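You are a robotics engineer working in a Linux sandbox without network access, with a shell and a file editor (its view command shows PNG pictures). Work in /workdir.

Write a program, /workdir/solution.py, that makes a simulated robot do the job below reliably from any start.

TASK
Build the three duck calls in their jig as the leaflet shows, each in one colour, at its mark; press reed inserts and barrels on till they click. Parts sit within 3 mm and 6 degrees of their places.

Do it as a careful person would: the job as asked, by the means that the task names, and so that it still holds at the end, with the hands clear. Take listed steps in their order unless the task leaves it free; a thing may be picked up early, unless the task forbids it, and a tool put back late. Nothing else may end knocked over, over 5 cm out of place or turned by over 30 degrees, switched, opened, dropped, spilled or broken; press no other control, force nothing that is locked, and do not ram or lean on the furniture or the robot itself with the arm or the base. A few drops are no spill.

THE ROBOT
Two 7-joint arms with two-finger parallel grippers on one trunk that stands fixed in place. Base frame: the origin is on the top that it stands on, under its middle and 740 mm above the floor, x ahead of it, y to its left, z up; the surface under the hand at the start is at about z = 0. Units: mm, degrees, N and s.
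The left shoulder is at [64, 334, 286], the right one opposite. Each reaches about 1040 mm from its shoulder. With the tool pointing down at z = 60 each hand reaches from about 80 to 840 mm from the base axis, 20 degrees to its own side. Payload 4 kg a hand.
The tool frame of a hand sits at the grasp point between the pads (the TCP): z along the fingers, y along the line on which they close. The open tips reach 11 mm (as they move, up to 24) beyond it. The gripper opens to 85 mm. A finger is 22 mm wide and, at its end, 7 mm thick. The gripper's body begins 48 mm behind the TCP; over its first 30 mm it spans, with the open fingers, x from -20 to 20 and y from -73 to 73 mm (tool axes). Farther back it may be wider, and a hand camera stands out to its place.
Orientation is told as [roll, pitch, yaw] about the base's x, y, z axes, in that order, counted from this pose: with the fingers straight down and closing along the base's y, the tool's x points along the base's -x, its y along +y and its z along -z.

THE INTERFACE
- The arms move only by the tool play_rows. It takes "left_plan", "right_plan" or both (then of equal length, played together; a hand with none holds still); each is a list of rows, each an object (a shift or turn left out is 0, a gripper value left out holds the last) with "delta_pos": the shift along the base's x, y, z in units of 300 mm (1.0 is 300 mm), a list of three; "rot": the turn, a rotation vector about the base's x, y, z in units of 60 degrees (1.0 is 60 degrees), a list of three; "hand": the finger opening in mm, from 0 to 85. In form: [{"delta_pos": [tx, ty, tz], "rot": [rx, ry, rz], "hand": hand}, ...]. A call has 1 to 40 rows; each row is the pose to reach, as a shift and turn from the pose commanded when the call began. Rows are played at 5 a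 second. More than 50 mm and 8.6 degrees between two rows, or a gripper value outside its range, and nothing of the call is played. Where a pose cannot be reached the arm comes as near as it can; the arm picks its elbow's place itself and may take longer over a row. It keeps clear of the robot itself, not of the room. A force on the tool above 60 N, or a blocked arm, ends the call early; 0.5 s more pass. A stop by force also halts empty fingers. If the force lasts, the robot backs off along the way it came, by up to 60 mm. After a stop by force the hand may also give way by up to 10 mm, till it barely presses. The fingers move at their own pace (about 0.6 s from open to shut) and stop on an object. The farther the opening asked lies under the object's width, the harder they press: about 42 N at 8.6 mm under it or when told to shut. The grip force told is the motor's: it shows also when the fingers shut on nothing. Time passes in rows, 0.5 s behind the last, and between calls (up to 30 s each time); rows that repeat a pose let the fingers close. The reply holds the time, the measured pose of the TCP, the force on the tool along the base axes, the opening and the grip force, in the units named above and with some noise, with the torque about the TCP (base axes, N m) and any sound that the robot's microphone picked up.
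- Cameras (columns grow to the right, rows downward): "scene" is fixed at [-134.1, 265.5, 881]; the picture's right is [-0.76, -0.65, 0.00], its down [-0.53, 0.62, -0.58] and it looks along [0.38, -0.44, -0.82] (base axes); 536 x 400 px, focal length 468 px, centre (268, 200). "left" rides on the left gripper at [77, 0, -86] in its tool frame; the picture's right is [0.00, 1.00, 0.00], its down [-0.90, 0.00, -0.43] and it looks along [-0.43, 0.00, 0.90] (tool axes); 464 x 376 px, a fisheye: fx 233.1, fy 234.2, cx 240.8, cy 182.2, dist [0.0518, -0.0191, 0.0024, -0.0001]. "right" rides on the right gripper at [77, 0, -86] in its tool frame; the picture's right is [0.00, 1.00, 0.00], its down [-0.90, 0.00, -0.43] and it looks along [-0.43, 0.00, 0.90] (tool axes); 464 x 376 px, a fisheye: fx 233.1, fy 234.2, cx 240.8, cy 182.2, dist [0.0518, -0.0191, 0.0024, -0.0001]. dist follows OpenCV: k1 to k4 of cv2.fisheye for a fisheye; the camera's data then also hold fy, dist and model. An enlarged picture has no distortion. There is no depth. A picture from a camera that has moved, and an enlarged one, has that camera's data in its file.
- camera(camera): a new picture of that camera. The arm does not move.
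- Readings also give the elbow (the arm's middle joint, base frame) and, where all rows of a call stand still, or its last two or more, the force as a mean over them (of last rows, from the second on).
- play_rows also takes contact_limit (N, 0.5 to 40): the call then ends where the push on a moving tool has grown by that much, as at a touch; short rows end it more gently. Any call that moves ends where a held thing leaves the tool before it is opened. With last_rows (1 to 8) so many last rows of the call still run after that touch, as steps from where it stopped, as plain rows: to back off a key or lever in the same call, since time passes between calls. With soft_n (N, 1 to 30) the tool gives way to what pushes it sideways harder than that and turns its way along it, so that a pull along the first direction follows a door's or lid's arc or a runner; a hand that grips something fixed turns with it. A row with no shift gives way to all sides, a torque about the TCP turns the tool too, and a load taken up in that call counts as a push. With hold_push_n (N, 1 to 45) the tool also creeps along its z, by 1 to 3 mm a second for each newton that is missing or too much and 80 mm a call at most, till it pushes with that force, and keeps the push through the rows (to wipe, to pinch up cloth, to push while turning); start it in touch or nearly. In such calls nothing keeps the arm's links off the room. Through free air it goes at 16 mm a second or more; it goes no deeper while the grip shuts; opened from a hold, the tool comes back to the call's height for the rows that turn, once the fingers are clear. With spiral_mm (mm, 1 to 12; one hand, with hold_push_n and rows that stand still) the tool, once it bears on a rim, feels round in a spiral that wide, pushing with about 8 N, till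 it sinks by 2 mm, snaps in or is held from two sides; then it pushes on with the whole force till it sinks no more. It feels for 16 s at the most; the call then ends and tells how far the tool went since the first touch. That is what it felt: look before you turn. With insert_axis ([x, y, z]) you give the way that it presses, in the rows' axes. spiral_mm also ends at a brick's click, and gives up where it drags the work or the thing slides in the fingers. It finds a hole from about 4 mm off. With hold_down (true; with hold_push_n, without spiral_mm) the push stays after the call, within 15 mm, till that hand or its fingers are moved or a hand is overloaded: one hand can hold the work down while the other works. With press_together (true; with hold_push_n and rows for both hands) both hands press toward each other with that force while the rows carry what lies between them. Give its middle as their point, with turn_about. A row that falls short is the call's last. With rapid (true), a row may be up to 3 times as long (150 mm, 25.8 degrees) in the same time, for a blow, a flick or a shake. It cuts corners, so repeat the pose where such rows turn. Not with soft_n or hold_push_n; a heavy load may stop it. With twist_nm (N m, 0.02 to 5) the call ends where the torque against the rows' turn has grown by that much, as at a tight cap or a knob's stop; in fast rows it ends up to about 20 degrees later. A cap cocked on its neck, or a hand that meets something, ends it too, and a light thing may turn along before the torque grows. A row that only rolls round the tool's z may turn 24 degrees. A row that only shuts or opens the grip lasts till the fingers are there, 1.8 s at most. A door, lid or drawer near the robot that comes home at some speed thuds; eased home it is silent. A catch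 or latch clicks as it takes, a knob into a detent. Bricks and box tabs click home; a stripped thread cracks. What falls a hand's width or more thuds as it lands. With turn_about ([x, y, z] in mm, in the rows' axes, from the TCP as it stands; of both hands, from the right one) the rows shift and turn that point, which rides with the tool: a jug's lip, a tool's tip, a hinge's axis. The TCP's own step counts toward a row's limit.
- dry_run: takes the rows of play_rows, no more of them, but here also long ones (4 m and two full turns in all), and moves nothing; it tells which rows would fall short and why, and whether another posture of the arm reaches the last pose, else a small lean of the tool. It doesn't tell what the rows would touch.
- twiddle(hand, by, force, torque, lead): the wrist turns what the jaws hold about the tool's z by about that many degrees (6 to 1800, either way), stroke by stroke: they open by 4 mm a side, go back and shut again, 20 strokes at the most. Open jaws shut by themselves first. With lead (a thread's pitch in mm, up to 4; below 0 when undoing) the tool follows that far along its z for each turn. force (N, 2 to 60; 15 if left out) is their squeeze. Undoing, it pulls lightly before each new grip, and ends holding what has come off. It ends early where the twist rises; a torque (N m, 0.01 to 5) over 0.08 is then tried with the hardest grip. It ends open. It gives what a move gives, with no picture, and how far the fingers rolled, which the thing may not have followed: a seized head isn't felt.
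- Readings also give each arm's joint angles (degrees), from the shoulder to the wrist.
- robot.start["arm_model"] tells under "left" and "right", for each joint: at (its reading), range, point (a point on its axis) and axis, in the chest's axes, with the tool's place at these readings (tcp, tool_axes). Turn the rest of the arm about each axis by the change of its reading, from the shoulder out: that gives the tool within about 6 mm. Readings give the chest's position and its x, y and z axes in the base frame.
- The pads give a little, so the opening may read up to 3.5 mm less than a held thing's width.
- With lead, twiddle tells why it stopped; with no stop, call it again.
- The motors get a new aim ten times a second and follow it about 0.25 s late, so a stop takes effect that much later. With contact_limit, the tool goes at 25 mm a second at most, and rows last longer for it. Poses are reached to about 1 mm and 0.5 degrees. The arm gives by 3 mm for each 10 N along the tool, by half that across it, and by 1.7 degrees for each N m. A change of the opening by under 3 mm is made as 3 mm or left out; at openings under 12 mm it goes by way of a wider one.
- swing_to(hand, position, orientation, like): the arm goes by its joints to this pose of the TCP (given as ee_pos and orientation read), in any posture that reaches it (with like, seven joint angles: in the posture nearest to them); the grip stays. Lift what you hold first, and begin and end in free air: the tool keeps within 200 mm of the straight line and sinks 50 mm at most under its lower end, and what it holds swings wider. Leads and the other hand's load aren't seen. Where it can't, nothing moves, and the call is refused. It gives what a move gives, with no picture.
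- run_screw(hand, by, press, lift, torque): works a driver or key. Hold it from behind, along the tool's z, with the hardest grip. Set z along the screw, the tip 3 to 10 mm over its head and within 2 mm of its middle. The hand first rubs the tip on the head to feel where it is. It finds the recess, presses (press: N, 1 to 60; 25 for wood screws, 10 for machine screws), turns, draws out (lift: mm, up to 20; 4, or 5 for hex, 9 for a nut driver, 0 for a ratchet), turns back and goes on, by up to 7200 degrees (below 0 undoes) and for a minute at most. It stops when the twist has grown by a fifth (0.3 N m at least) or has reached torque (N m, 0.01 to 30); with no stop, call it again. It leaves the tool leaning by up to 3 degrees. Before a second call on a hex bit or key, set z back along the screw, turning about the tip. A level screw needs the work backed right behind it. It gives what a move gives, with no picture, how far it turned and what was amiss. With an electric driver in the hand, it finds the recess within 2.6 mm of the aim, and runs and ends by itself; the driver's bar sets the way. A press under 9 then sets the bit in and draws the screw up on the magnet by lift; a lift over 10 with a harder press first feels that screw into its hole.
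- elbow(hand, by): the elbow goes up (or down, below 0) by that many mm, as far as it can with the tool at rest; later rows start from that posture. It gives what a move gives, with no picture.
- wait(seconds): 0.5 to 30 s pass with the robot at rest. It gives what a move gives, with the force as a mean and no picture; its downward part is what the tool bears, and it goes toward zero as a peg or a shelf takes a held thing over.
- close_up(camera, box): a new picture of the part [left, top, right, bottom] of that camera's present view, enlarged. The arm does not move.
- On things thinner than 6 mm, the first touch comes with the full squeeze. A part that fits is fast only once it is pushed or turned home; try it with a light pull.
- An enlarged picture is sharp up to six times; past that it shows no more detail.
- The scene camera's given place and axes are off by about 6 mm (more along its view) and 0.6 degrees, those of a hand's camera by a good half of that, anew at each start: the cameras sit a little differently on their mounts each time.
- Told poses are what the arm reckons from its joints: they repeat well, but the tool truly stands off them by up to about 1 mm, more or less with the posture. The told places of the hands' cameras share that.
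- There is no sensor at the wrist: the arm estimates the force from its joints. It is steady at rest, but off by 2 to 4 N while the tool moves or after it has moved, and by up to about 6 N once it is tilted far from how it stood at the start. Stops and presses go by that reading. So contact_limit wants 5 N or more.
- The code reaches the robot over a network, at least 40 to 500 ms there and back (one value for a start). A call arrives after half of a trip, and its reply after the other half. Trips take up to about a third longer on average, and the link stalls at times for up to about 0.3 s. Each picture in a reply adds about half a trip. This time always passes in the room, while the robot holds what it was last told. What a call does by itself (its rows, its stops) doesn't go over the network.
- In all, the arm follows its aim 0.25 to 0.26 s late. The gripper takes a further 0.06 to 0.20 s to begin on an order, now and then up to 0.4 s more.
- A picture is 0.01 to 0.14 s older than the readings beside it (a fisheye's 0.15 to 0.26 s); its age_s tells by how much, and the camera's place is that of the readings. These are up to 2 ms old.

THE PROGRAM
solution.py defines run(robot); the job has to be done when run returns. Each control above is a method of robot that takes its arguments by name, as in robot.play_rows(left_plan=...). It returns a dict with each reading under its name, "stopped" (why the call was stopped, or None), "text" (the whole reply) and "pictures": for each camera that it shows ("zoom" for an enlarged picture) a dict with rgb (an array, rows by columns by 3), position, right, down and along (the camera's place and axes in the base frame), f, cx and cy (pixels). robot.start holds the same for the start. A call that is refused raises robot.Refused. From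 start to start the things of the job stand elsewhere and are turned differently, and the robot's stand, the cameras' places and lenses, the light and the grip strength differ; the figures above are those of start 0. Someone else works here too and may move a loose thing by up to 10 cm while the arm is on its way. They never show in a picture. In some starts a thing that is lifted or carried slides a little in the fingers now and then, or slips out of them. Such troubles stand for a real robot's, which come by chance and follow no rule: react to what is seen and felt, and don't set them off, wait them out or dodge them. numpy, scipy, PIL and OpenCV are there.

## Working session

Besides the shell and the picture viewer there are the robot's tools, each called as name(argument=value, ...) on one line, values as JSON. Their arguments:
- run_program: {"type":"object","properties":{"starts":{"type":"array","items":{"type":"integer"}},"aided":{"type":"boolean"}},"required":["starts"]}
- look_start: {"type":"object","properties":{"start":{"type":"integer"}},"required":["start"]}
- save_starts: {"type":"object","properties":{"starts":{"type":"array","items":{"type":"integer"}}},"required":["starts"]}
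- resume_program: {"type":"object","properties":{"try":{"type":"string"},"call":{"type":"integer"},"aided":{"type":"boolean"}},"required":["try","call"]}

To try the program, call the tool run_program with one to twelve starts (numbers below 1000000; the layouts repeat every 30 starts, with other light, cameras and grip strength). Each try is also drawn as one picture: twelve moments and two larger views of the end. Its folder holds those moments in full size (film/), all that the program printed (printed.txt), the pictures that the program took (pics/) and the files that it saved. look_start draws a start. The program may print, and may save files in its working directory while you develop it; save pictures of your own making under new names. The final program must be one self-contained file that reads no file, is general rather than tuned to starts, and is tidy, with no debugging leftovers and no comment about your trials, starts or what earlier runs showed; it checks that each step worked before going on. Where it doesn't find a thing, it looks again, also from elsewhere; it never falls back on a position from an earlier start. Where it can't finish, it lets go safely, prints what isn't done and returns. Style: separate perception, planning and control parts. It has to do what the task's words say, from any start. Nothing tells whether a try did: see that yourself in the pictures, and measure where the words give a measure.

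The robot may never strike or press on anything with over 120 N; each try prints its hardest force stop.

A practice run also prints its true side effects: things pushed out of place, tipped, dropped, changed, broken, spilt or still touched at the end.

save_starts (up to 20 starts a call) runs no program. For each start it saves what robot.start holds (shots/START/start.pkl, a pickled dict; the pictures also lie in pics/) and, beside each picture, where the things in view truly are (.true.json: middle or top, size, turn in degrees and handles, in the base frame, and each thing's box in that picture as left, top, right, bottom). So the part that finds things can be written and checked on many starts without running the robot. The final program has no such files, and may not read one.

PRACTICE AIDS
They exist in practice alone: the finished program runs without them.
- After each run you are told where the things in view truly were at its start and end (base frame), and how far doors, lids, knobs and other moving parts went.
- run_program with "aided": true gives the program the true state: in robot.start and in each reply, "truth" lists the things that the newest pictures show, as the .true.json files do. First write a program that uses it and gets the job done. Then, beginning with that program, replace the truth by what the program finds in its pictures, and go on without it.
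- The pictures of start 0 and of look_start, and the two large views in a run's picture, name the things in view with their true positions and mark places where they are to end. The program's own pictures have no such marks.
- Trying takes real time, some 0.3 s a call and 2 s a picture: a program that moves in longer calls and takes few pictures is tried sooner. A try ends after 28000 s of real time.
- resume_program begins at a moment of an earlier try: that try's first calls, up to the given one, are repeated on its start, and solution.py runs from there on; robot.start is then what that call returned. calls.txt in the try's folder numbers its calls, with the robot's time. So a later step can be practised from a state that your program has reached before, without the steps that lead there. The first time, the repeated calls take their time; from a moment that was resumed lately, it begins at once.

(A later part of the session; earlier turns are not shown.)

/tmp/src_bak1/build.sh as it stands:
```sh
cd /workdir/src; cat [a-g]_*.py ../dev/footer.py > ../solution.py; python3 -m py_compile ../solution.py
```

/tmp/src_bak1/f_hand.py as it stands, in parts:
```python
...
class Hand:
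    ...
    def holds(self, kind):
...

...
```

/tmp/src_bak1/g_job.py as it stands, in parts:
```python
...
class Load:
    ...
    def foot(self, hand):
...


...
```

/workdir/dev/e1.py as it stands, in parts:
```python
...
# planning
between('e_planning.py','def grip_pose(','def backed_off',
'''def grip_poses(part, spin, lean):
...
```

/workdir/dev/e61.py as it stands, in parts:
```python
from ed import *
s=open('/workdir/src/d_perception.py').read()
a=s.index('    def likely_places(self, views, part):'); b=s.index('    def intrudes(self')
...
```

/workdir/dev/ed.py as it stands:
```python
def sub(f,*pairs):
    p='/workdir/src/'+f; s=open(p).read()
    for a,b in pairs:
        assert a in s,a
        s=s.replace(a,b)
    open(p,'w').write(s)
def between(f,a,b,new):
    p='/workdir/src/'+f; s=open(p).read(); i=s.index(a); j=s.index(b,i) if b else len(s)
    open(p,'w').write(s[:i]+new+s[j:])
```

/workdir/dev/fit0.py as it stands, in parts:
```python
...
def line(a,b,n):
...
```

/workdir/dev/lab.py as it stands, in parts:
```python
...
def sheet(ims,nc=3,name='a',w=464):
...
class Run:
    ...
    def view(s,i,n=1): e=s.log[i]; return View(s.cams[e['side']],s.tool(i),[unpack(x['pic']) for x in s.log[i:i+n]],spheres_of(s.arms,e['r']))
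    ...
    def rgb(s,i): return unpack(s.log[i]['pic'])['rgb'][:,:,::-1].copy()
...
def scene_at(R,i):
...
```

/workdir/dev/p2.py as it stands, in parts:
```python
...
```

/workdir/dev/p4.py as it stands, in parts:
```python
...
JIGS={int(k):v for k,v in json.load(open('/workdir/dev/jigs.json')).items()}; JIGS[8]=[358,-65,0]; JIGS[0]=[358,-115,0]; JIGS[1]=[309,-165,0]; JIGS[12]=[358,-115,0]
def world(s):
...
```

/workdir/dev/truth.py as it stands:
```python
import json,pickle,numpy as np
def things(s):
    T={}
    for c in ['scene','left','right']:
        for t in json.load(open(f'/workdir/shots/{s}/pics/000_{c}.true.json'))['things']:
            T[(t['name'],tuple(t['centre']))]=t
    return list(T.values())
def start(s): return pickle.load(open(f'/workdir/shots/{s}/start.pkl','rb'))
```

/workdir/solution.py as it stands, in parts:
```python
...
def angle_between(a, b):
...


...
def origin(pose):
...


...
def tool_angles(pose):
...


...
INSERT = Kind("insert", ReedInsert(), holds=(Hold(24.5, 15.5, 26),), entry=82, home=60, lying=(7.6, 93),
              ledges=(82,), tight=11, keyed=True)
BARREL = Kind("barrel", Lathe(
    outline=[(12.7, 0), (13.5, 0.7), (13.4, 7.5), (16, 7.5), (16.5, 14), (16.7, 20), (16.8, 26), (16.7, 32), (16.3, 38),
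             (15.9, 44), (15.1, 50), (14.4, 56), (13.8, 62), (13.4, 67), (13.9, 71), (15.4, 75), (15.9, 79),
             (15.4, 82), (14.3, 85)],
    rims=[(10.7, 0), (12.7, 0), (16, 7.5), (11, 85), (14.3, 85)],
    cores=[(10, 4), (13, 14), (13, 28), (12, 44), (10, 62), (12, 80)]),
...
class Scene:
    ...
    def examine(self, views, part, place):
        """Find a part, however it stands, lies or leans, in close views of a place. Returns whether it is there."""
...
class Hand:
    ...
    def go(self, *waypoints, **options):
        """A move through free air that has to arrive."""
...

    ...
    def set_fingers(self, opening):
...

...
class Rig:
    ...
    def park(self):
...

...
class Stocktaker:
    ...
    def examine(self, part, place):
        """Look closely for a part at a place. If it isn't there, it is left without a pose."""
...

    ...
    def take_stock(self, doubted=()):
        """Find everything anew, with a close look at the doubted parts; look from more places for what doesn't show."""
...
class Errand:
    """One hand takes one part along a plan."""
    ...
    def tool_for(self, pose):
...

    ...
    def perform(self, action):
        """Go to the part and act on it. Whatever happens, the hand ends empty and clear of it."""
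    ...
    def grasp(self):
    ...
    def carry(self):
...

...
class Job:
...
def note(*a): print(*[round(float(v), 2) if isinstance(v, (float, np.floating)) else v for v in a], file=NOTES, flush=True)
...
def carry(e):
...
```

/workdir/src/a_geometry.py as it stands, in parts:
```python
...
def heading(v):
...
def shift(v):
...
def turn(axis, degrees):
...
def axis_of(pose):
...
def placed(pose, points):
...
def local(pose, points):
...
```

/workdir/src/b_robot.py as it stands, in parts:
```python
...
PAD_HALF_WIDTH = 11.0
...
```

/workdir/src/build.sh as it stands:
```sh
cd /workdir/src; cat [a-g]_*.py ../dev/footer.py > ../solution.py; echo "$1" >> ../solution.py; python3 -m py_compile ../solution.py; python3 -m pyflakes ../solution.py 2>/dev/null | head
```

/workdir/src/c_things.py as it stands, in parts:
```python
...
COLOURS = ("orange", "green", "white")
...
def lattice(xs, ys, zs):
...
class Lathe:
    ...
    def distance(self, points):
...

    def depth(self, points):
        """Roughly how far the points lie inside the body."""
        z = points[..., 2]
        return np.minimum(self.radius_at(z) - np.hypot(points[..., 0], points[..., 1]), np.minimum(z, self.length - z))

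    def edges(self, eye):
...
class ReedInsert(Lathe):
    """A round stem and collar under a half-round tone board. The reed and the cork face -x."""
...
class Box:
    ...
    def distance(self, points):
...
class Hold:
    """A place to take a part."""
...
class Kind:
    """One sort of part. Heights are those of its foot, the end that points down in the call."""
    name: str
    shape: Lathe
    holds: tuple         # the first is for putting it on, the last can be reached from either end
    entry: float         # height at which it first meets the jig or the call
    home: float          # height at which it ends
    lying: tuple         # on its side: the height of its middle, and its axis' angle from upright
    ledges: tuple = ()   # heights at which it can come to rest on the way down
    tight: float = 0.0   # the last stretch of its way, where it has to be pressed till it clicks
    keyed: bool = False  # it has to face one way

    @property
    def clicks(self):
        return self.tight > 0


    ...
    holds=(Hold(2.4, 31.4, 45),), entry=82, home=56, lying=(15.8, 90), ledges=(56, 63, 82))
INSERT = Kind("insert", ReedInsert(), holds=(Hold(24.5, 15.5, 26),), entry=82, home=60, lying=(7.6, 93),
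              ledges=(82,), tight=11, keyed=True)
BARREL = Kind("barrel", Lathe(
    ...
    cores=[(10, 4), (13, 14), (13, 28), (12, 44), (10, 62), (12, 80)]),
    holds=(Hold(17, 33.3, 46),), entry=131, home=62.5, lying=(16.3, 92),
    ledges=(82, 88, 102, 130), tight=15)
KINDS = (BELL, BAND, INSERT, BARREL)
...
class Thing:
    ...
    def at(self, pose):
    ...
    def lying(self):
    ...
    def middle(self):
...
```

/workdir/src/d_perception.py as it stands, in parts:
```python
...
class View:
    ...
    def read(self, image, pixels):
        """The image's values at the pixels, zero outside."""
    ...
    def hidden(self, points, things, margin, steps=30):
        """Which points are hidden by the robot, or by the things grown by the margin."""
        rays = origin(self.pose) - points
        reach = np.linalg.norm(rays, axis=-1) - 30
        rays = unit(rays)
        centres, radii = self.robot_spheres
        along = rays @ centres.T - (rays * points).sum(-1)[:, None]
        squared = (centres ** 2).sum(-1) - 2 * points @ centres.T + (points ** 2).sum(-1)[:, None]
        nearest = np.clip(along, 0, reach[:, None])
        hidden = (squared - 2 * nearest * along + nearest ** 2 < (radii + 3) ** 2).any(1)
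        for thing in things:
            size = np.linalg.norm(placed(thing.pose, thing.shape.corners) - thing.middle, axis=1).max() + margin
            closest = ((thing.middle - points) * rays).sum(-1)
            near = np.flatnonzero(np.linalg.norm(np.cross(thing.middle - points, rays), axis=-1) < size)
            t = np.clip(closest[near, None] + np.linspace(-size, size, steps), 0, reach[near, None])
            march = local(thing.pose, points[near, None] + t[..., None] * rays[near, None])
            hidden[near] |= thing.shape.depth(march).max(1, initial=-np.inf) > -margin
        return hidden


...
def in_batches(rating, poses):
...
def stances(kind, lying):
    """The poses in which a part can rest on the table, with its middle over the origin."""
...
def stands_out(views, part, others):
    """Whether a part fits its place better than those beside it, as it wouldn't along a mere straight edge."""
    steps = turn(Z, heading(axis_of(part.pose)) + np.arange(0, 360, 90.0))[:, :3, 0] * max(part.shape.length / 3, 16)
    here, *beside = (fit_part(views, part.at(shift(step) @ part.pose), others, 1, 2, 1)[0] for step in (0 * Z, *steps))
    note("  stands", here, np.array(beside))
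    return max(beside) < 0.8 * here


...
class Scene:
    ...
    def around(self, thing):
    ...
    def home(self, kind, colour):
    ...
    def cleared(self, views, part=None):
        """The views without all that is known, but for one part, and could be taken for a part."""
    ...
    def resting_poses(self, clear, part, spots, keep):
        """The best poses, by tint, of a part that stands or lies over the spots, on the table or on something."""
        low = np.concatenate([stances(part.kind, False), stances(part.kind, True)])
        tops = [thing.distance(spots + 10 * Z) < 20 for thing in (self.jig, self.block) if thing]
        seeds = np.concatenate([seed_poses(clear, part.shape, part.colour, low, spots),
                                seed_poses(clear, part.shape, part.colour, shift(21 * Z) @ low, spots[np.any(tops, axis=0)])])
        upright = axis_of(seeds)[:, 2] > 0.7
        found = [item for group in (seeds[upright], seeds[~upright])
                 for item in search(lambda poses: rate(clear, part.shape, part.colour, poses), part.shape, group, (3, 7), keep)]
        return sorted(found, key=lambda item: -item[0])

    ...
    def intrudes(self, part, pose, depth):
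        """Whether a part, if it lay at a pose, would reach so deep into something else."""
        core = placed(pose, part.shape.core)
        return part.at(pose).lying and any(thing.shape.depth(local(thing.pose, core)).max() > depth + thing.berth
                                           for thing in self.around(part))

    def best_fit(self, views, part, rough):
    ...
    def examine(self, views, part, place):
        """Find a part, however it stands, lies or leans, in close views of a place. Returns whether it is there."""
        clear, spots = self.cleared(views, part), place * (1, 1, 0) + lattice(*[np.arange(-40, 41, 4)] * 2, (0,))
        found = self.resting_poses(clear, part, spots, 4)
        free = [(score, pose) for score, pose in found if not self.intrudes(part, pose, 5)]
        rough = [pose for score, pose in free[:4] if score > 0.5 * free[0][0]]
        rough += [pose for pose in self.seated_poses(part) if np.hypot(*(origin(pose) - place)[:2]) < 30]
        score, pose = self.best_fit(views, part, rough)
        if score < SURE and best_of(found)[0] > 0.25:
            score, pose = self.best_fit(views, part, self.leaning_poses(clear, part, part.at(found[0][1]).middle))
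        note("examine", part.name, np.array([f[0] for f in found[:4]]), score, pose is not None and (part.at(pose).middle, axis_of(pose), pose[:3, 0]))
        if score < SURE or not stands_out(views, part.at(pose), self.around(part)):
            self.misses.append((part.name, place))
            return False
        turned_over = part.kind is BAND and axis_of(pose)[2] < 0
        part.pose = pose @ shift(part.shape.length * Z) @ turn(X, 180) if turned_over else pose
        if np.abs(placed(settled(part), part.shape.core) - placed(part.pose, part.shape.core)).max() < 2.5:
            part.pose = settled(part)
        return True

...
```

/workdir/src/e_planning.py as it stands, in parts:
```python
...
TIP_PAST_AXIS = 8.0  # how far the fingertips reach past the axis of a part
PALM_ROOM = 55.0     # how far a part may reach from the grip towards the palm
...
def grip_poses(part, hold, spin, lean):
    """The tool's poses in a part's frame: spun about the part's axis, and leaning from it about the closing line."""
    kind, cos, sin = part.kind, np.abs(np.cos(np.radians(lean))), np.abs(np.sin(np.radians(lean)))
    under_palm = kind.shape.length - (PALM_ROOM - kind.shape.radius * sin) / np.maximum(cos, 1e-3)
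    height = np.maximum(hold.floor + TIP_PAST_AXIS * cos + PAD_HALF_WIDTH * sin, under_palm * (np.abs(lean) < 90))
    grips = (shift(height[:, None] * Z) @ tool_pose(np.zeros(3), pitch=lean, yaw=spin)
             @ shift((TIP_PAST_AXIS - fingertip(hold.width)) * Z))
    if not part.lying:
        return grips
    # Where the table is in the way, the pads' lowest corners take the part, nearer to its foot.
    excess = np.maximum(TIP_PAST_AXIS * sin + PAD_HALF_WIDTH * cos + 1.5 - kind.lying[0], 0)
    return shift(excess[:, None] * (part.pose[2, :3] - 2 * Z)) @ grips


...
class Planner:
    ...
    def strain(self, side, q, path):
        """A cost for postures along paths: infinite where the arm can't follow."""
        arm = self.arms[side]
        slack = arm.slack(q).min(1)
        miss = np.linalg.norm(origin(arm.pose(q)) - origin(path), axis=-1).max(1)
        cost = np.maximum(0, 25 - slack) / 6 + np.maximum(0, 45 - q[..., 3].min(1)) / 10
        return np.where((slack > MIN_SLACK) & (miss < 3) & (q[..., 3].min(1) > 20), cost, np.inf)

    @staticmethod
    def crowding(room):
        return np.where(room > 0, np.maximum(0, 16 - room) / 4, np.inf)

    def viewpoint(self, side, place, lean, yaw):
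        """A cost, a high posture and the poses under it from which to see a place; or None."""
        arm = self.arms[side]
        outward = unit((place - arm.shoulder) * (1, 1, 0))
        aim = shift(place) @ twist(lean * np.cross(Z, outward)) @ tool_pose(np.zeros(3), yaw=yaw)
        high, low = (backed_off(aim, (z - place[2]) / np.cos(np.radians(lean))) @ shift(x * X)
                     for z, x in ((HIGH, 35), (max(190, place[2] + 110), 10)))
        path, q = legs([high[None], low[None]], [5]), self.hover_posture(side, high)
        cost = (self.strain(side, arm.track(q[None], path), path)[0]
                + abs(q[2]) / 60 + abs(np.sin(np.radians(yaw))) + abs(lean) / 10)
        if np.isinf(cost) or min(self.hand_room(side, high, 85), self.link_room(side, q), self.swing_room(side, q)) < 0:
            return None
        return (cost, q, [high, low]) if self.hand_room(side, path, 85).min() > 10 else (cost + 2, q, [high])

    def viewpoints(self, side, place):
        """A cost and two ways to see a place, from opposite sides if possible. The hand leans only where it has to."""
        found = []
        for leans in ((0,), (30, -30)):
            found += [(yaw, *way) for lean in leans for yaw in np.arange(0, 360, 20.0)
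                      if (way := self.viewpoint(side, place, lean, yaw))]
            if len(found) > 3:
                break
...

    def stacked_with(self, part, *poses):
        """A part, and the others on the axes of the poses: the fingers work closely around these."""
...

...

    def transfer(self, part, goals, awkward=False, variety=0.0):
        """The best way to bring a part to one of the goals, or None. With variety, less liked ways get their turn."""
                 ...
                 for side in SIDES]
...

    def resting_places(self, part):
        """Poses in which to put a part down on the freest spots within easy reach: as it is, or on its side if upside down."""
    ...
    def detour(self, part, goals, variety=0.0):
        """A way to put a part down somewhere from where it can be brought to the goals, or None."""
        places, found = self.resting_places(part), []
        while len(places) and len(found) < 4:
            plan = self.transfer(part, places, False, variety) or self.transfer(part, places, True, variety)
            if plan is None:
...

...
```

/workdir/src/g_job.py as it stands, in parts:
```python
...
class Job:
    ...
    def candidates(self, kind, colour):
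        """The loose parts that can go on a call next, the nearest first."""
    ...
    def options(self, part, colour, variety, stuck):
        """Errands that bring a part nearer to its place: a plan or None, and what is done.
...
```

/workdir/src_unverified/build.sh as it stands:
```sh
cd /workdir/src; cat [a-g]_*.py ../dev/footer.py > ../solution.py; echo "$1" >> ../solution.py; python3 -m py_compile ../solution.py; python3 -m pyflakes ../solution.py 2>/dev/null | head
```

```bash
cd /workdir/dev; grep "045_start127" /tmp/a.txt | cut -c1-150 | sed -n 3,22p; cat > t56.py <<'E'
from lab import *
R=Run('045_start127'); ims=[]
for i in (401,760):
    ims+=[R.rgb(i+k) for k in (1,3)]
sheet(ims,4,w=380)
i=401; S=scene_at(R,i); views=[R.view(j) for j in range(i,i+4)]
print([(t.name,t.middle.round()) for t in S.things])
part=[p for p in S.loose if p.name=='brass band' and p.pose is None][0]
for place in ([276,196,28.],[260,180,16.],[290,210,16.]):
    place=np.array(place)
    F=S.resting_poses(S.cleared(views,part),part,place*(1,1,0)+lattice(*[np.arange(-40,41,4)]*2,(0,)),4)
    print([(round(s,2),part.at(p).middle.round(),axis_of(p).round(1)) for s,p in F])
E
python3 t56.py; grep -n "likely brass" ../runs/045_start127/notes.txt | sed -e 's/array//g' -e 's/  */ /g' | cut -c1-200
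```

```text
045_start127 180 green bell old 1.18 new 1.19 True ratio 0.51 [373.  85.  14.] (array([373.,  85.,  14.]), np.float64(-0.0)) 
045_start127 185 green bell old 1.17 new 1.15 True ratio 0.47 [ 480. -390.   15.] (array([ 480., -390.,   15.]), np.float64(0.0)) 
045_start127 245 white bell old 1.13 new 1.11 True ratio 0.34 [282.  78.  59.] (array([283.,  78.,  59.]), np.float64(1.0)) 
045_start127 317 brass band old 1.13 new 1.12 True ratio 0.20 [136. 140.   6.] (array([136., 140.,   6.]), np.float64(1.0)) 
045_start127 321 brass band old 1.22 new 1.24 True ratio 0.19 [ 434. -252.    6.] (array([ 434., -252.,    6.]), np.float64(1.0)) 
045_start127 325 brass band old 0.24 new 0.33 False  [ 742. -446.    8.] (array([ 734., -437.,   12.]), np.float64(0.2)) 
045_start127 329 brass band old 0.44 new 0.47 False  [ 761. -499.   20.] (array([ 754., -496.,   31.]), np.float64(-0.3)) 
045_start127 333 brass band old 0.61 new 0.54 False  [ 12. 305.  31.] (array([  4., 314.,  15.]), np.float64(0.0)) 
045_start127 337 brass band old 0.29 new 0.33 False  [348. 426.  33.] (array([343., 431.,  13.]), np.float64(-0.2)) 
045_start127 393 brass band old 1.13 new 1.19 True ratio 0.18 [136. 140.   7.] (array([136., 140.,   7.]), np.float64(1.0)) 
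045_start127 397 brass band old 1.28 new 1.31 True ratio 0.17 [ 434. -252.    6.] (array([ 434., -252.,    6.]), np.float64(1.0)) 
045_start127 401 brass band old 1.32 new 0.00 False  [276. 196.  28.]  DIFF
045_start127 458 brass band old 1.05 new 1.07 True ratio 0.23 [136. 140.   6.] (array([136., 140.,   6.]), np.float64(1.0)) 
045_start127 462 brass band old 1.33 new 1.35 True ratio 0.14 [ 434. -252.    6.] (array([ 434., -252.,    6.]), np.float64(1.0)) 
045_start127 466 brass band old 0.08 new 0.46 False  [  -1. -338.   16.] (array([  18., -314.,   20.]), np.float64(-0.3)) 
045_start127 470 brass band old 0.27 new 0.37 False  [ 745. -425.    3.] (array([ 743., -436.,   12.]), np.float64(-0.0)) 
045_start127 474 brass band old 1.17 new 1.17 True ratio 0.24 [324. 181.  29.] (array([324., 181.,  29.]), np.float64(1.0)) 
045_start127 479 brass band old 1.31 new 1.30 True ratio 0.21 [ 481. -391.    6.] (array([ 481., -391.,    6.]), np.float64(1.0)) 
045_start127 536 brass band old 1.30 new 1.31 True ratio 0.13 [ 480. -391.    7.] (array([ 480., -391.,    7.]), np.float64(1.0)) 
045_start127 540 brass band old 1.28 new 1.27 True ratio 0.18 [ 434. -252.    6.] (array([ 434., -252.,    6.]), np.float64(1.0)) 
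[('leaflet', array([634., 120.,  93.])), ('jig', array([300., 135.,  22.])), ('reed block', array([371., 395.,  20.])), ('orange bell', array([307., 220.,  45.])), ('green bell', array([307., 135.,  45.])), ('white bell', array([308.,  50.,  45.])), ('brass band', array([136., 140.,   7.])), ('brass band', array([ 434., -252.,    7.])), ('orange insert', array([369., 347.,  39.])), ('green insert', array([372., 395.,  39.])), ('white insert', array([375., 442.,  39.])), ('orange barrel', array([ 327., -139.,   16.])), ('green barrel', array([  44., -191.,   16.])), ('white barrel', array([121., -47.,  16.]))]
[(np.float64(0.31), array([264., 181.,  16.]), array([0.3, 1. , 0. ])), (np.float64(0.31), array([278., 186.,  37.]), array([-0.2,  1. ,  0. ])), (np.float64(0.31), array([258., 202.,  16.]), array([1. , 0.2, 0. ])), (np.float64(0.3), array([270., 191.,   7.]), array([0., 0., 1.])), (np.float64(0.29), array([275., 194.,  28.]), array([0., 0., 1.])), (np.float64(0.27), array([258., 234.,  16.]), array([-1. , -0.2,  0. ])), (np.float64(0.25), array([270., 171.,   7.]), array([0., 0., 1.])), (np.float64(0.24), array([263., 170.,  28.]), array([0., 0., 1.]))]
[(np.float64(0.31), array([264., 181.,  16.]), array([0.3, 1. , 0. ])), (np.float64(0.31), array([278., 186.,  37.]), array([-0.2,  1. ,  0. ])), (np.float64(0.31), array([258., 202.,  16.]), array([1. , 0.2, 0. ])), (np.float64(0.3), array([270., 191.,   7.]), array([0., 0., 1.])), (np.float64(0.29), array([275., 194.,  28.]), array([0., 0., 1.])), (np.float64(0.25), array([270., 171.,   7.]), array([0., 0., 1.])), (np.float64(0.24), array([257., 145.,  16.]), array([ 1., -0.,  0.])), (np.float64(0.24), array([263., 170.,  28.]), array([0., 0., 1.]))]
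[(np.float64(0.31), array([258., 190.,  16.]), array([1. , 0.2, 0. ])), (np.float64(0.3), array([270., 191.,   7.]), array([0., 0., 1.])), (np.float64(0.3), array([278., 186.,  37.]), array([-0.2,  1. ,  0. ])), (np.float64(0.26), array([256., 223.,  16.]), array([ 1., -0.,  0.])), (np.float64(0.24), array([270., 168.,   7.]), array([0., 0., 1.])), (np.float64(0.24), array([263., 170.,  28.]), array([0., 0., 1.])), (np.float64(0.22), array([287., 195.,  16.]), array([-1. ,  0.2,  0. ])), (np.float64(0.19), array([270., 203.,  28.]), array([0., 0., 1.]))]
240:likely brass band [(0.39, ([ 771., -397., 16.])), (0.32, ([ 754., -434., 7.])), (0.31, ([-32., 303., 16.])), (0.3, ([346., 405., 16.]))]
273:likely brass band [(0.33, ([265., 203., 16.])), (0.33, ([ 731., -541., 16.])), (0.32, ([379., 473., 16.])), (0.32, ([ 731., -583., 16.]))]
304:likely brass band [(0.43, ([ -39., -302., 16.])), (0.37, ([ 764., -394., 16.])), (0.37, ([324., 181., 28.])), (0.35, ([-32., 303., 16.]))]
350:likely brass band [(0.42, ([314., 176., 28.])), (0.41, ([ 759., -393., 16.])), (0.34, ([-33., 304., 16.])), (0.34, ([ 733., -433., 16.]))]
383:likely brass band [(0.41, ([284., 178., 28.])), (0.36, ([ 774., -398., 16.])), (0.34, ([ 734., -430., 16.])), (0.3, ([348., 409., 16.]))]
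```

View /workdir/view/a.png

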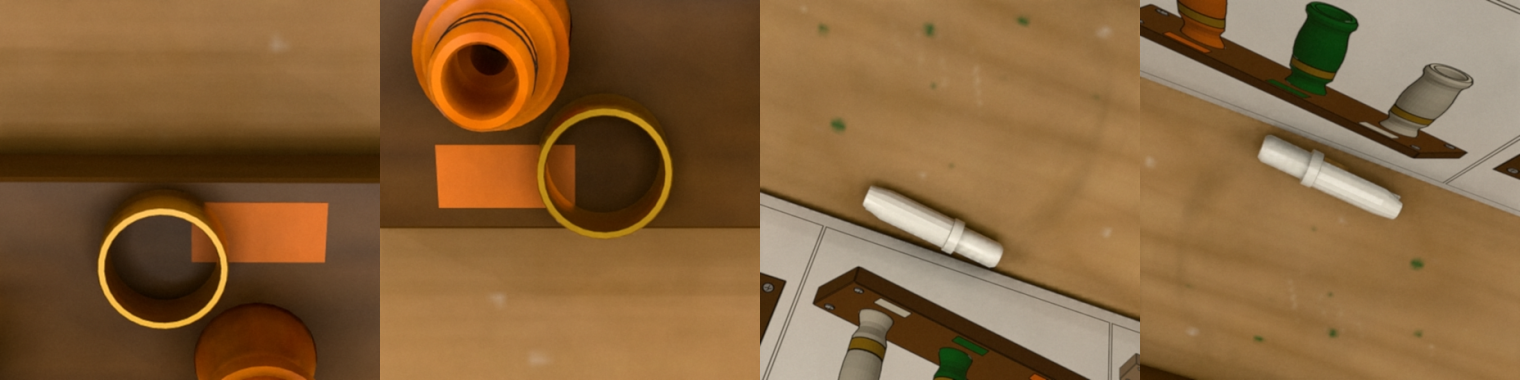

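```bash
cd /workdir/dev; cat > e62.py <<'E'
from ed import *
sub('d_perception.py',
('''        upright = axis_of(seeds)[:, 2] > 0.7
''','''        seeds = seeds[in_batches(lambda poses: self.jig.depth(placed(poses, part.shape.core)).max(1), seeds) < 6]
        upright = axis_of(seeds)[:, 2] > 0.7
'''),
('''        return part.at(pose).lying and any(thing.shape.depth(local(thing.pose, core)).max() > depth + thing.berth
                                           for thing in self.around(part))
''','''        return part.at(pose).lying and any(thing.depth(core).max() > depth + thing.berth for thing in self.around(part))
'''),
('''            march = local(thing.pose, points[near, None] + t[..., None] * rays[near, None])
            hidden[near] |= thing.shape.depth(march).max(1, initial=-np.inf) > -margin
''','''            march = points[near, None] + t[..., None] * rays[near, None]
            hidden[near] |= thing.depth(march).max(1, initial=-np.inf) > -margin
'''),
('''free[:4] if score''','''free[:6] if score'''),
('max(beside) < 0.8 * here','max(beside) < 0.88 * here'))
s=open('/workdir/src/c_things.py').read()
s=s.rstrip('\n')+'''

    def depth(self, points):
        return self.shape.depth(local(self.pose, points))
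'''
open('/workdir/src/c_things.py','w').write(s)
E
python3 e62.py
export OMP_NUM_THREADS=1 OPENBLAS_NUM_THREADS=1
(python3 t55.py 045_start127 045_start126 > /tmp/a.txt 2>&1 &) ; timeout 560 python3 t55.py 045_start129 > /tmp/b.txt 2>&1; wc -l /tmp/a.txt /tmp/b.txt; grep -h DIFF /tmp/a.txt /tmp/b.txt | cut -c1-150; grep -h True /tmp/a.txt /tmp/b.txt | grep -e " -6[0-9][0-9]\." | cut -c1-150
```

```text
   62 /tmp/a.txt
   54 /tmp/b.txt
  116 total
045_start129 323 brass band old 1.00 new 1.02 False ratio 0.95 [ 383. -639.   20.] (array([ 379., -639.,   19.]), np.float64(0.0)) DIFF
045_start129 384 brass band old 1.01 new 1.00 False ratio 0.97 [ 403. -642.   19.] (array([ 405., -642.,   16.]), np.float64(0.0)) DIFF
045_start129 441 brass band old 0.92 new 0.99 False ratio 0.96 [ 396. -639.   24.] (array([ 379., -639.,   20.]), np.float64(0.0)) DIFF
045_start129 505 brass band old 1.03 new 1.07 False ratio 1.04 [ 383. -639.   22.] (array([ 382., -639.,   20.]), np.float64(0.0)) DIFF
045_start129 695 brass band old 1.11 new 1.18 False ratio 1.05 [ 403. -639.   22.] (array([ 400., -639.,   19.]), np.float64(0.0)) DIFF
045_start129 759 brass band old 1.03 new 1.04 False ratio 1.02 [ 378. -642.   18.] (array([ 379., -642.,   18.]), np.float64(0.0)) DIFF
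045_start129 816 brass band old 1.17 new 1.18 False ratio 0.91 [ 377. -639.   19.] (array([ 377., -639.,   19.]), np.float64(0.0)) DIFF
045_start129 1020 brass band old 1.06 new 1.05 False ratio 1.02 [ 397. -642.   16.] (array([ 397., -642.,   16.]), np.float64(0.0)) DIFF
```

```bash
cd /workdir/dev; cat > p6.py <<'E'
"""p6.py SEED KIND STARTS: first errand for parts that lie on the jig between the calls"""
from p4 import *
rng=np.random.default_rng(int(sys.argv[1])); kind={k.name:k for k in KINDS}[sys.argv[2]]
for s in map(int,sys.argv[3:]):
    if s not in JIGS: continue
    S,J=world(s); out=[]
    for k in KINDS[:KINDS.index(kind)]:
        for c in COLOURS:
            P=J.candidates(k,c)
            if P: P[0].pose=S.home(k,c); S.calls[c].append(P[0])
    if not J.candidates(kind,'green') or not J.candidates(kind,'orange'): continue
    p=J.candidates(kind,'orange')[0]; p.pose=S.home(kind,'orange'); S.calls['orange'].append(p)
    p=J.candidates(kind,'green')[0]
    for n in range(4):
        while True:
            m=np.array([rng.uniform(-45,30),rng.uniform(-125,125),22]); a=rng.uniform(0,360)
            pose=S.jig.pose@shift(m)@turn(Z,a)@stances(kind,True)[0]
            H=placed(pose,kind.shape.hull)
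            if min(t.distance(np.vstack([H,placed(pose,kind.shape.core)])).min() for t in S.around(p) if t.kind)>1: break
        p.pose=pose; plan,act=next((o for o in J.options(p,'green',0,False) if o[0]),(None,None))
        out.append(f"({m[0]:.0f},{m[1]:.0f},{a:.0f}) "+('NONE' if plan is None else f'{act.__name__[:3]}{plan.hold.floor:.0f}'))
    print(s,*out,flush=True)
E
export OMP_NUM_THREADS=1 OPENBLAS_NUM_THREADS=1
(timeout 500 python3 p6.py 1 barrel 2 3 5 6 7 9 > /tmp/a.txt 2>&1 &); timeout 500 python3 p6.py 1 insert 2 3 5 6 7 9 > /tmp/b.txt 2>&1; sleep 20; cat /tmp/a.txt; echo; cat /tmp/b.txt
```

```text
2 (27,56,195) lay17 (-31,-105,308) str0 (-33,-31,114) lay17 (9,38,155) str0
3 (-40,-61,275) lay17 (-13,41,164) str0 (2,48,188) str0 (-22,-26,339) str0
5 (30,-59,306) str0 (-11,-32,172) str0 (20,58,217) str0 (-39,116,194) str0
6 (-42,-78,243) str0 (-42,-81,69) lay17 (21,-46,8) str0 (-35,-28,122) str0
7 (-35,121,1) lay17 (-29,-44,195) str0 (-15,-37,351) lay17 (-32,28,14) lay17
9 (8,-48,185) lay17 (-33,104,57) str0 (-33,55,142) str0 (-38,-31,164) str0

2 (26,-47,152) lay24 (17,-23,198) str0 (-20,72,109) str0 (-30,-59,270) lay24
3 (27,56,195) lay24 (13,28,330) str0 (-40,35,307) sta24 (-34,80,246) str0
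5 (-31,-105,308) lay24 (22,-19,212) str0 (-33,-31,114) lay24 (9,38,155) str0
6 (20,33,292) str0 (30,-64,92) str0 (-40,-61,275) lay24 (-13,41,164) str0
7 (-37,-74,102) str0 (-21,-47,208) str0 (28,69,285) str0 (12,24,330) str0
9 (-31,-27,83) lay24 (18,-27,351) str0 (2,48,188) str0 (-22,-26,339) lay24
```

```bash
cd /workdir/dev; cp -r ../src /tmp/src_before_holds; cat > e63.py <<'E'
from ed import *
sub('c_things.py',
("holds: tuple         # the first is for putting it on, the last can be reached from either end","holds: tuple         # the first is for putting it on, the others only for getting it out of a tight spot"),
('''INSERT = Kind("insert", ReedInsert(), holds=(Hold(24.5, 15.5, 26),), entry=82, home=60, lying=(7.6, 93),
              ledges=(82,), tight=11, keyed=True)''','''INSERT = Kind("insert", ReedInsert(), holds=(Hold(24.5, 15.5, 26), Hold(-6, 12.4, 22), Hold(46, 14, 24)),
              entry=82, home=60, lying=(7.6, 93), ledges=(82,), tight=11, keyed=True)'''),
('''    holds=(Hold(17, 33.3, 46),), entry=131, home=62.5, lying=(16.3, 92),
''','''    holds=(Hold(17, 33.3, 46), Hold(2, 33, 46), Hold(64, 31.5, 46)), entry=131, home=62.5, lying=(16.3, 92),
'''))
sub('e_planning.py',
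('''    """The tool's poses in a part's frame: spun about the part's axis, and leaning from it about the closing line."""
''','''    """The tool's poses in a part's frame: spun about the part's axis, and leaning from it about the closing line.

    Also returns a cost for each: infinite where the part's foot would meet the palm.
    """
'''),
('''    under_palm = kind.shape.length - (PALM_ROOM - kind.shape.radius * sin) / np.maximum(cos, 1e-3)
    height = np.maximum(hold.floor + TIP_PAST_AXIS * cos + PAD_HALF_WIDTH * sin, under_palm * (np.abs(lean) < 90))
''','''    under_palm, from_foot = (PALM_ROOM - kind.shape.radius * sin) / np.maximum(cos, 1e-3), np.abs(lean) > 90
    height = np.maximum(hold.floor + TIP_PAST_AXIS * cos + PAD_HALF_WIDTH * sin, (kind.shape.length - under_palm) * ~from_foot)
'''),
('''    if not part.lying:
        return grips
    # Where the table is in the way, the pads' lowest corners take the part, nearer to its foot.
    excess = np.maximum(TIP_PAST_AXIS * sin + PAD_HALF_WIDTH * cos + 1.5 - kind.lying[0], 0)
    return shift(excess[:, None] * (part.pose[2, :3] - 2 * Z)) @ grips
''','''    # Where the table is in the way, the pads' lowest corners take the part, nearer to its foot.
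    excess = np.maximum(TIP_PAST_AXIS * sin + PAD_HALF_WIDTH * cos + 1.5 - kind.lying[0], 0) * part.lying
    return shift(excess[:, None] * (part.pose[2, :3] - 2 * Z)) @ grips, np.where(from_foot & (height > under_palm), np.inf, 0)
'''))
E
grep -n "grips(\|grip_poses\|\.transfer(" *.py ../src/*.py | grep -v "^e6" | cut -c1-170
```

```text
clean_038.py:1287:def grip_poses(part, hold, spin, lean):
clean_038.py:1407:    def grips(part, awkward):
clean_038.py:1414:            return hold, grip_poses(part, hold, spin, lean), np.maximum(lean / 5, -lean / 8)
clean_038.py:1417:            return hold, grip_poses(part, hold, spin, lean), np.abs(np.abs(lean) - 135) / 10
clean_038.py:1422:        return hold, grip_poses(part, hold, level + 180 * (1 - flipped), lean * (2 * flipped - 1)), costs
clean_038.py:1448:        hold, grips, costs = self.grips(part, awkward)
clean_038.py:1474:            plan = self.transfer(part, places, False, variety) or self.transfer(part, places, True, variety)
clean_038.py:1477:            onward = self.supposing(part, plan.goal, lambda: self.transfer(part, goals))
clean_038.py:1518:                if self.supposing(part, poses[-1], lambda: self.transfer(part, goals) or self.detour(part, goals)):
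clean_038.py:2098:            yield from ((planner.transfer(part, goals, awkward, variety), Errand.press_home) for awkward in (False, True))
clean_038.py:2101:        direct = planner.transfer(part, goals, False, variety), action
clean_038.py:2109:        yield planner.transfer(part, goals, True, variety), action
e1.py:41:'''def grip_poses(part, spin, lean):
e1.py:88:between('e_planning.py','    def grips(self, part):','        index = np.repeat(',
e1.py:90:    def grips(part, steep):
e1.py:96:            return grip_poses(part, spin, lean), np.maximum(lean / 5, -lean / 8)
e1.py:98:        return grip_poses(part, level + 180 * (1 - flipped), lean * (2 * flipped - 1)), np.abs(lean - 45) / 10 + 3 * flipped
e1.py:115:        grips, costs = self.grips(part, steep)
e1.py:134:            plan = self.transfer(part, places, False, variety) or self.transfer(part, places, True, variety)
e1.py:138:            onward, part.pose = self.transfer(part, goals), start
p2.py:15:    P=J.rig.planner; g,c=P.grips(p,False); print(p.pose)
plantest.py:27:            pl=P.transfer(p,goals,done[c])
t7.py:5:pl=P.transfer(part,(jig.pose@shift((0,85,60)))[None],[t for t in T if np.linalg.norm(origin(t.pose)[:2]-(309,170))<5]); print(pl and (pl.side,pl.cost,tool_angles(
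../src/e_planning.py:29:def grip_poses(part, hold, spin, lean):
../src/e_planning.py:149:    def grips(part, awkward):
../src/e_planning.py:156:            return hold, grip_poses(part, hold, spin, lean), np.maximum(lean / 5, -lean / 8)
../src/e_planning.py:159:            return hold, grip_poses(part, hold, spin, lean), np.abs(np.abs(lean) - 135) / 10
../src/e_planning.py:164:        return hold, grip_poses(part, hold, level + 180 * (1 - flipped), lean * (2 * flipped - 1)), costs
../src/e_planning.py:190:        hold, grips, costs = self.grips(part, awkward)
../src/e_planning.py:216:            plan = self.transfer(part, places, False, variety) or self.transfer(part, places, True, variety)
../src/e_planning.py:219:            onward = self.supposing(part, plan.goal, lambda: self.transfer(part, goals))
../src/e_planning.py:260:                if self.supposing(part, poses[-1], lambda: self.transfer(part, goals) or self.detour(part, goals)):
../src/g_job.py:460:            yield from ((planner.transfer(part, goals, awkward, variety), Errand.press_home) for awkward in (False, True))
../src/g_job.py:463:        direct = planner.transfer(part, goals, False, variety), action
../src/g_job.py:471:        yield planner.transfer(part, goals, True, variety), action
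```

```bash
cd /workdir/dev; sed -i 's/Hold(-6, 12.4, 22), Hold(46, 14, 24)/Hold(12, 14.2, 24), Hold(54, 14.2, 24)/' e63.py; cat >> e63.py <<'E'
s=open('/workdir/src/e_planning.py').read()
a=s.index('    @staticmethod\n    def grips(part, awkward):'); b=s.index('    def stacked_with(')
s=s[:a]+'''    @staticmethod
    def attitudes(part, awkward):
        """The spins and leans of the grips worth trying, and how little each is liked; awkward ones are a last resort."""
        level = heading(part.pose[2, :3])
        if part.upright:
            spins = (0, 180) if part.kind.keyed and not awkward else level + np.arange(0, 360, 30)
            spin, lean = np.reshape(np.meshgrid(spins, np.arange(-60, 61, 15) if awkward else np.arange(-30, 31, 15)), (2, -1))
            return spin, lean, np.maximum(lean / 5, -lean / 8)
        if part.upside_down:
            spin, lean = np.reshape(np.meshgrid(np.arange(0, 360, 30), (-145, -130, -115, 115, 130, 145)), (2, -1))
            return spin, lean, np.abs(np.abs(lean) - 135) / 10
        leans = (45, 60, 75, 90, 110, 130, 145) if awkward else (35, 45, 55, 65)
        lean, flipped = np.reshape(np.meshgrid(leans, (0, 1)), (2, -1))
        camera_under = np.where(flipped, lean < 90, lean > 90)
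        costs = np.abs(lean - (80 if awkward else 45)) / 10 + 3 * camera_under
        return level + 180 * (1 - flipped), lean * (2 * flipped - 1), costs

'''+s[b:]
open('/workdir/src/e_planning.py','w').write(s)
sub('e_planning.py',
('''    def transfer(self, part, goals, awkward=False, variety=0.0):''','''    def transfer(self, part, goals, awkward=False, variety=0.0, hold=None):'''),
('''        hold, grips, costs = self.grips(part, awkward)
''','''        hold = hold or part.kind.holds[0]
        hold = replace(hold, opening=hold.width + 8) if awkward else hold
        spin, lean, costs = self.attitudes(part, awkward)
        grips, fitting = grip_poses(part, hold, spin, lean)
        costs = np.where(fitting, costs, np.inf)
'''),
("Also returns a cost for each: infinite where the part's foot would meet the palm.","Also tells for each whether the part's foot stays clear of the palm."),
("np.where(from_foot & (height > under_palm), np.inf, 0)","~from_foot | (height < under_palm)"),
('''        places, found = self.resting_places(part), []
''','''        places, found = self.resting_places(part), []
        ways = [(False, None), *((True, hold) for hold in part.kind.holds[:1 if part.upright else None])]
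'''),
('''            plan = self.transfer(part, places, False, variety) or self.transfer(part, places, True, variety)
''','''            plan = next(filter(None, (self.transfer(part, places, awkward, variety, hold) for awkward, hold in ways)), None)
'''))
E
python3 e63.py
export OMP_NUM_THREADS=1 OPENBLAS_NUM_THREADS=1
(timeout 500 python3 p6.py 1 barrel 2 3 5 6 7 9 > /tmp/a.txt 2>&1 &); timeout 500 python3 p6.py 1 insert 2 3 5 6 7 9 > /tmp/b.txt 2>&1; sleep 20; cat /tmp/a.txt; echo; cat /tmp/b.txt
```

```text
2 (27,56,195) lay17 (-31,-105,308) lay2 (-33,-31,114) lay17 (9,38,155) str0
3 (-40,-61,275) lay17 (-13,41,164) lay64 (2,48,188) lay2 (-22,-26,339) lay2
5 (30,-59,306) lay2 (-11,-32,172) lay64 (20,58,217) lay2 (-39,116,194) lay64
6 (-42,-78,243) lay64 (-42,-81,69) lay17 (21,-46,8) lay64 (-35,-28,122) lay2
7 (-35,121,1) lay17 (-29,-44,195) lay64 (-15,-37,351) lay17 (-32,28,14) lay17
9 (8,-48,185) lay17 (-33,104,57) lay2 (-33,55,142) lay64 (-38,-31,164) lay64

2 (26,-47,152) lay24 (17,-23,198) lay12 (-20,72,109) lay12 (-30,-59,270) lay24
3 (27,56,195) lay24 (13,28,330) lay54 (-40,35,307) sta24 (-34,80,246) lay54
5 (-31,-105,308) lay24 (22,-19,212) lay12 (-33,-31,114) lay24 (9,38,155) lay12
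6 (20,33,292) lay12 (30,-64,92) lay54 (-40,-61,275) lay24 (-13,41,164) lay54
7 (-37,-74,102) lay54 (-21,-47,208) lay54 (28,69,285) lay54 (12,24,330) str0
9 (-31,-27,83) lay24 (18,-27,351) lay54 (2,48,188) lay12 (-22,-26,339) lay24
```

```bash
cd /workdir/dev; cat exp.sh; cat > x_ends.py <<'E'
def _run(robot):
    J = Job(robot); S = J.scene; P = J.rig.planner; J.rig.park(); J.stocktaker.take_stock()
    def relay(part, hold):
        plan = P.transfer(part, P.resting_places(part), True, 3.0, hold)
        if plan is None: print(part.name, hold.floor, 'no plan'); return
        note('==', part.name, plan.side, plan.cost, 'lay_down', tool_angles(part.pose @ plan.grip), hold)
        try: Errand(J.rig, S, part, plan).perform(Errand.lay_down); msg = ''
        except Trouble as t: msg = str(t)[:60]
        want = part.at(plan.goal); part.pose = plan.goal; J.stocktaker.examine(part, part.middle)
        if part.pose is None: J.stocktaker.take_stock(); msg += ' lost'
        print(part.name, hold.floor, 'lean', round(float(angle_between(-axis_of(plan.grip), Z))), msg, part.pose is not None and ((part.middle - want.middle).round(), round(float(angle_between(axis_of(part.pose), axis_of(want.pose))))))
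    for part in [p for p in S.parts if p.kind is BARREL]:
        for hold in BARREL.holds[1:]:
            if part.pose is not None and part.lying: relay(part, hold)
    for part in [p for p in S.parts if p.kind is INSERT][:2]:
        goals = P.resting_places(part); goals = shift(origin(goals) * (1, 1, 0) + 25 * Z) @ turn(Z, np.arange(len(goals)) * 30.0) @ turn(Y, 40)
        plan = P.transfer(part, goals, True)
        def act(e): e.grasp(); e.carry(); e.hand.go(e.tool_for(plan.goal)); e.hand.set_fingers(30)
        if plan is None: continue
        Errand(J.rig, S, part, plan).perform(act); J.stocktaker.take_stock()
        for hold in INSERT.holds[1:]:
            if part.pose is not None and part.lying: relay(part, hold)
E
sh exp.sh x_ends; tail -c 200 ../solution.py
```

```text
cd /workdir/src; cat [a-g]_*.py ../dev/$1.py > ../solution.py; python3 -m py_compile ../solution.py
one: continue
        Errand(J.rig, S, part, plan).perform(act); J.stocktaker.take_stock()
        for hold in INSERT.holds[1:]:
            if part.pose is not None and part.lying: relay(part, hold)
```

run_program(starts=[132,133])

```text
start 132: the program ran to its end; ended at 86 s after 76 calls; force stops 0; side effects: none; picture: runs/046_start132/film.png
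truly, at the start (base frame, mm): orange call bell middle [343.0, 185.0, 37.0], turned -23.0 degrees; brass band middle [263.0, -298.0, 7.0], turned -159.0 degrees; green call bell middle [217.0, 179.0, 37.0], turned 26.0 degrees; brass band middle [183.0, -204.0, 7.0], turned 52.0 degrees; white call bell middle [293.0, 63.0, 37.0], turned -48.0 degrees; brass band middle [346.0, -443.0, 7.0], turned -52.0 degrees; orange reed insert middle [484.0, 15.0, 39.0], turned -85.0 degrees; orange call barrel middle [435.0, -151.0, 16.0], turned 109.0 degrees; green reed insert middle [480.0, 63.0, 39.0], turned -85.0 degrees; green call barrel middle [230.0, -440.0, 16.0], turned -62.0 degrees; white reed insert middle [476.0, 111.0, 39.0], turned -85.0 degrees; white call barrel middle [243.0, -95.0, 16.0], turned -118.0 degrees; reed block middle [480.0, 63.0, 10.0], turned -85.0 degrees; duck call set leaflet middle [603.0, -249.0, 133.0], turned -87.0 degrees
truly, at the end (base frame, mm): orange call bell middle [343.0, 185.0, 37.0], turned -23.0 degrees; brass band middle [263.0, -298.0, 7.0], turned -159.0 degrees; green call bell middle [217.0, 179.0, 37.0], turned 26.0 degrees; brass band middle [183.0, -204.0, 7.0], turned 52.0 degrees; white call bell middle [293.0, 63.0, 37.0], turned -48.0 degrees; brass band middle [346.0, -443.0, 7.0], turned -52.0 degrees; orange reed insert middle [484.0, 15.0, 39.0], turned -85.0 degrees; orange call barrel middle [435.0, -151.0, 16.0], turned 109.0 degrees; green reed insert middle [480.0, 63.0, 39.0], turned -85.0 degrees; green call barrel middle [230.0, -440.0, 16.0], turned -62.0 degrees; white reed insert middle [476.0, 111.0, 39.0], turned -85.0 degrees; white call barrel middle [243.0, -95.0, 16.0], turned -118.0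 degrees; duck call set leaflet middle [603.0, -249.0, 133.0], turned -87.0 degrees; reed block middle [480.0, 63.0, 10.0], turned -85.0 degrees
Stopped: name 'note' is not defined
Not done: the orange call lacks its bell, band, insert, barrel.
Not done: the green call lacks its bell, band, insert, barrel.
Not done: the white call lacks its bell, band, insert, barrel.

start 133: the program ran to its end; ended at 108 s after 80 calls; force stops 0; side effects: none; picture: runs/046_start133/film.png
truly, at the start (base frame, mm): orange call bell middle [230.0, 135.0, 37.0], turned -142.0 degrees; brass band middle [442.0, -213.0, 7.0], turned 163.0 degrees; green call bell middle [101.0, 109.0, 37.0], turned 50.0 degrees; brass band middle [60.0, -223.0, 7.0], turned -176.0 degrees; white call bell middle [393.0, 40.0, 37.0], turned -124.0 degrees; brass band middle [69.0, -442.0, 7.0], turned -114.0 degrees; orange reed insert middle [385.0, 112.0, 39.0], turned -61.0 degrees; orange call barrel middle [225.0, -341.0, 16.0], turned 13.0 degrees; green reed insert middle [362.0, 155.0, 39.0], turned -61.0 degrees; green call barrel middle [391.0, -356.0, 16.0], turned 153.0 degrees; white reed insert middle [339.0, 197.0, 39.0], turned -61.0 degrees; white call barrel middle [208.0, -79.0, 16.0], turned 123.0 degrees; duck call set leaflet middle [596.0, -121.0, 133.0], turned -87.0 degrees; reed block middle [362.0, 155.0, 10.0], turned -61.0 degrees
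truly, at the end (base frame, mm): orange call bell middle [230.0, 135.0, 37.0], turned -142.0 degrees; brass band middle [442.0, -213.0, 7.0], turned 163.0 degrees; green call bell middle [101.0, 109.0, 37.0], turned 50.0 degrees; brass band middle [60.0, -223.0, 7.0], turned -176.0 degrees; white call bell middle [393.0, 40.0, 37.0], turned -124.0 degrees; brass band middle [69.0, -442.0, 7.0], turned -114.0 degrees; orange reed insert middle [385.0, 112.0, 39.0], turned -61.0 degrees; orange call barrel middle [225.0, -341.0, 16.0], turned 13.0 degrees; green reed insert middle [362.0, 155.0, 39.0], turned -61.0 degrees; green call barrel middle [391.0, -356.0, 16.0], turned 153.0 degrees; white reed insert middle [339.0, 197.0, 39.0], turned -61.0 degrees; white call barrel middle [208.0, -79.0, 16.0], turned 123.0 degrees; duck call set leaflet middle [596.0, -121.0, 133.0], turned -87.0 degrees
Stopped: name 'note' is not defined
Not done: the orange call lacks its bell, band, insert, barrel.
Not done: the green call lacks its bell, band, insert, barrel.
Not done: the white call lacks its bell, band, insert, barrel.
```

```bash
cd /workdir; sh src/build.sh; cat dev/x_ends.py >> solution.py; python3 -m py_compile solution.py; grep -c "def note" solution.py
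```

```text
1
```

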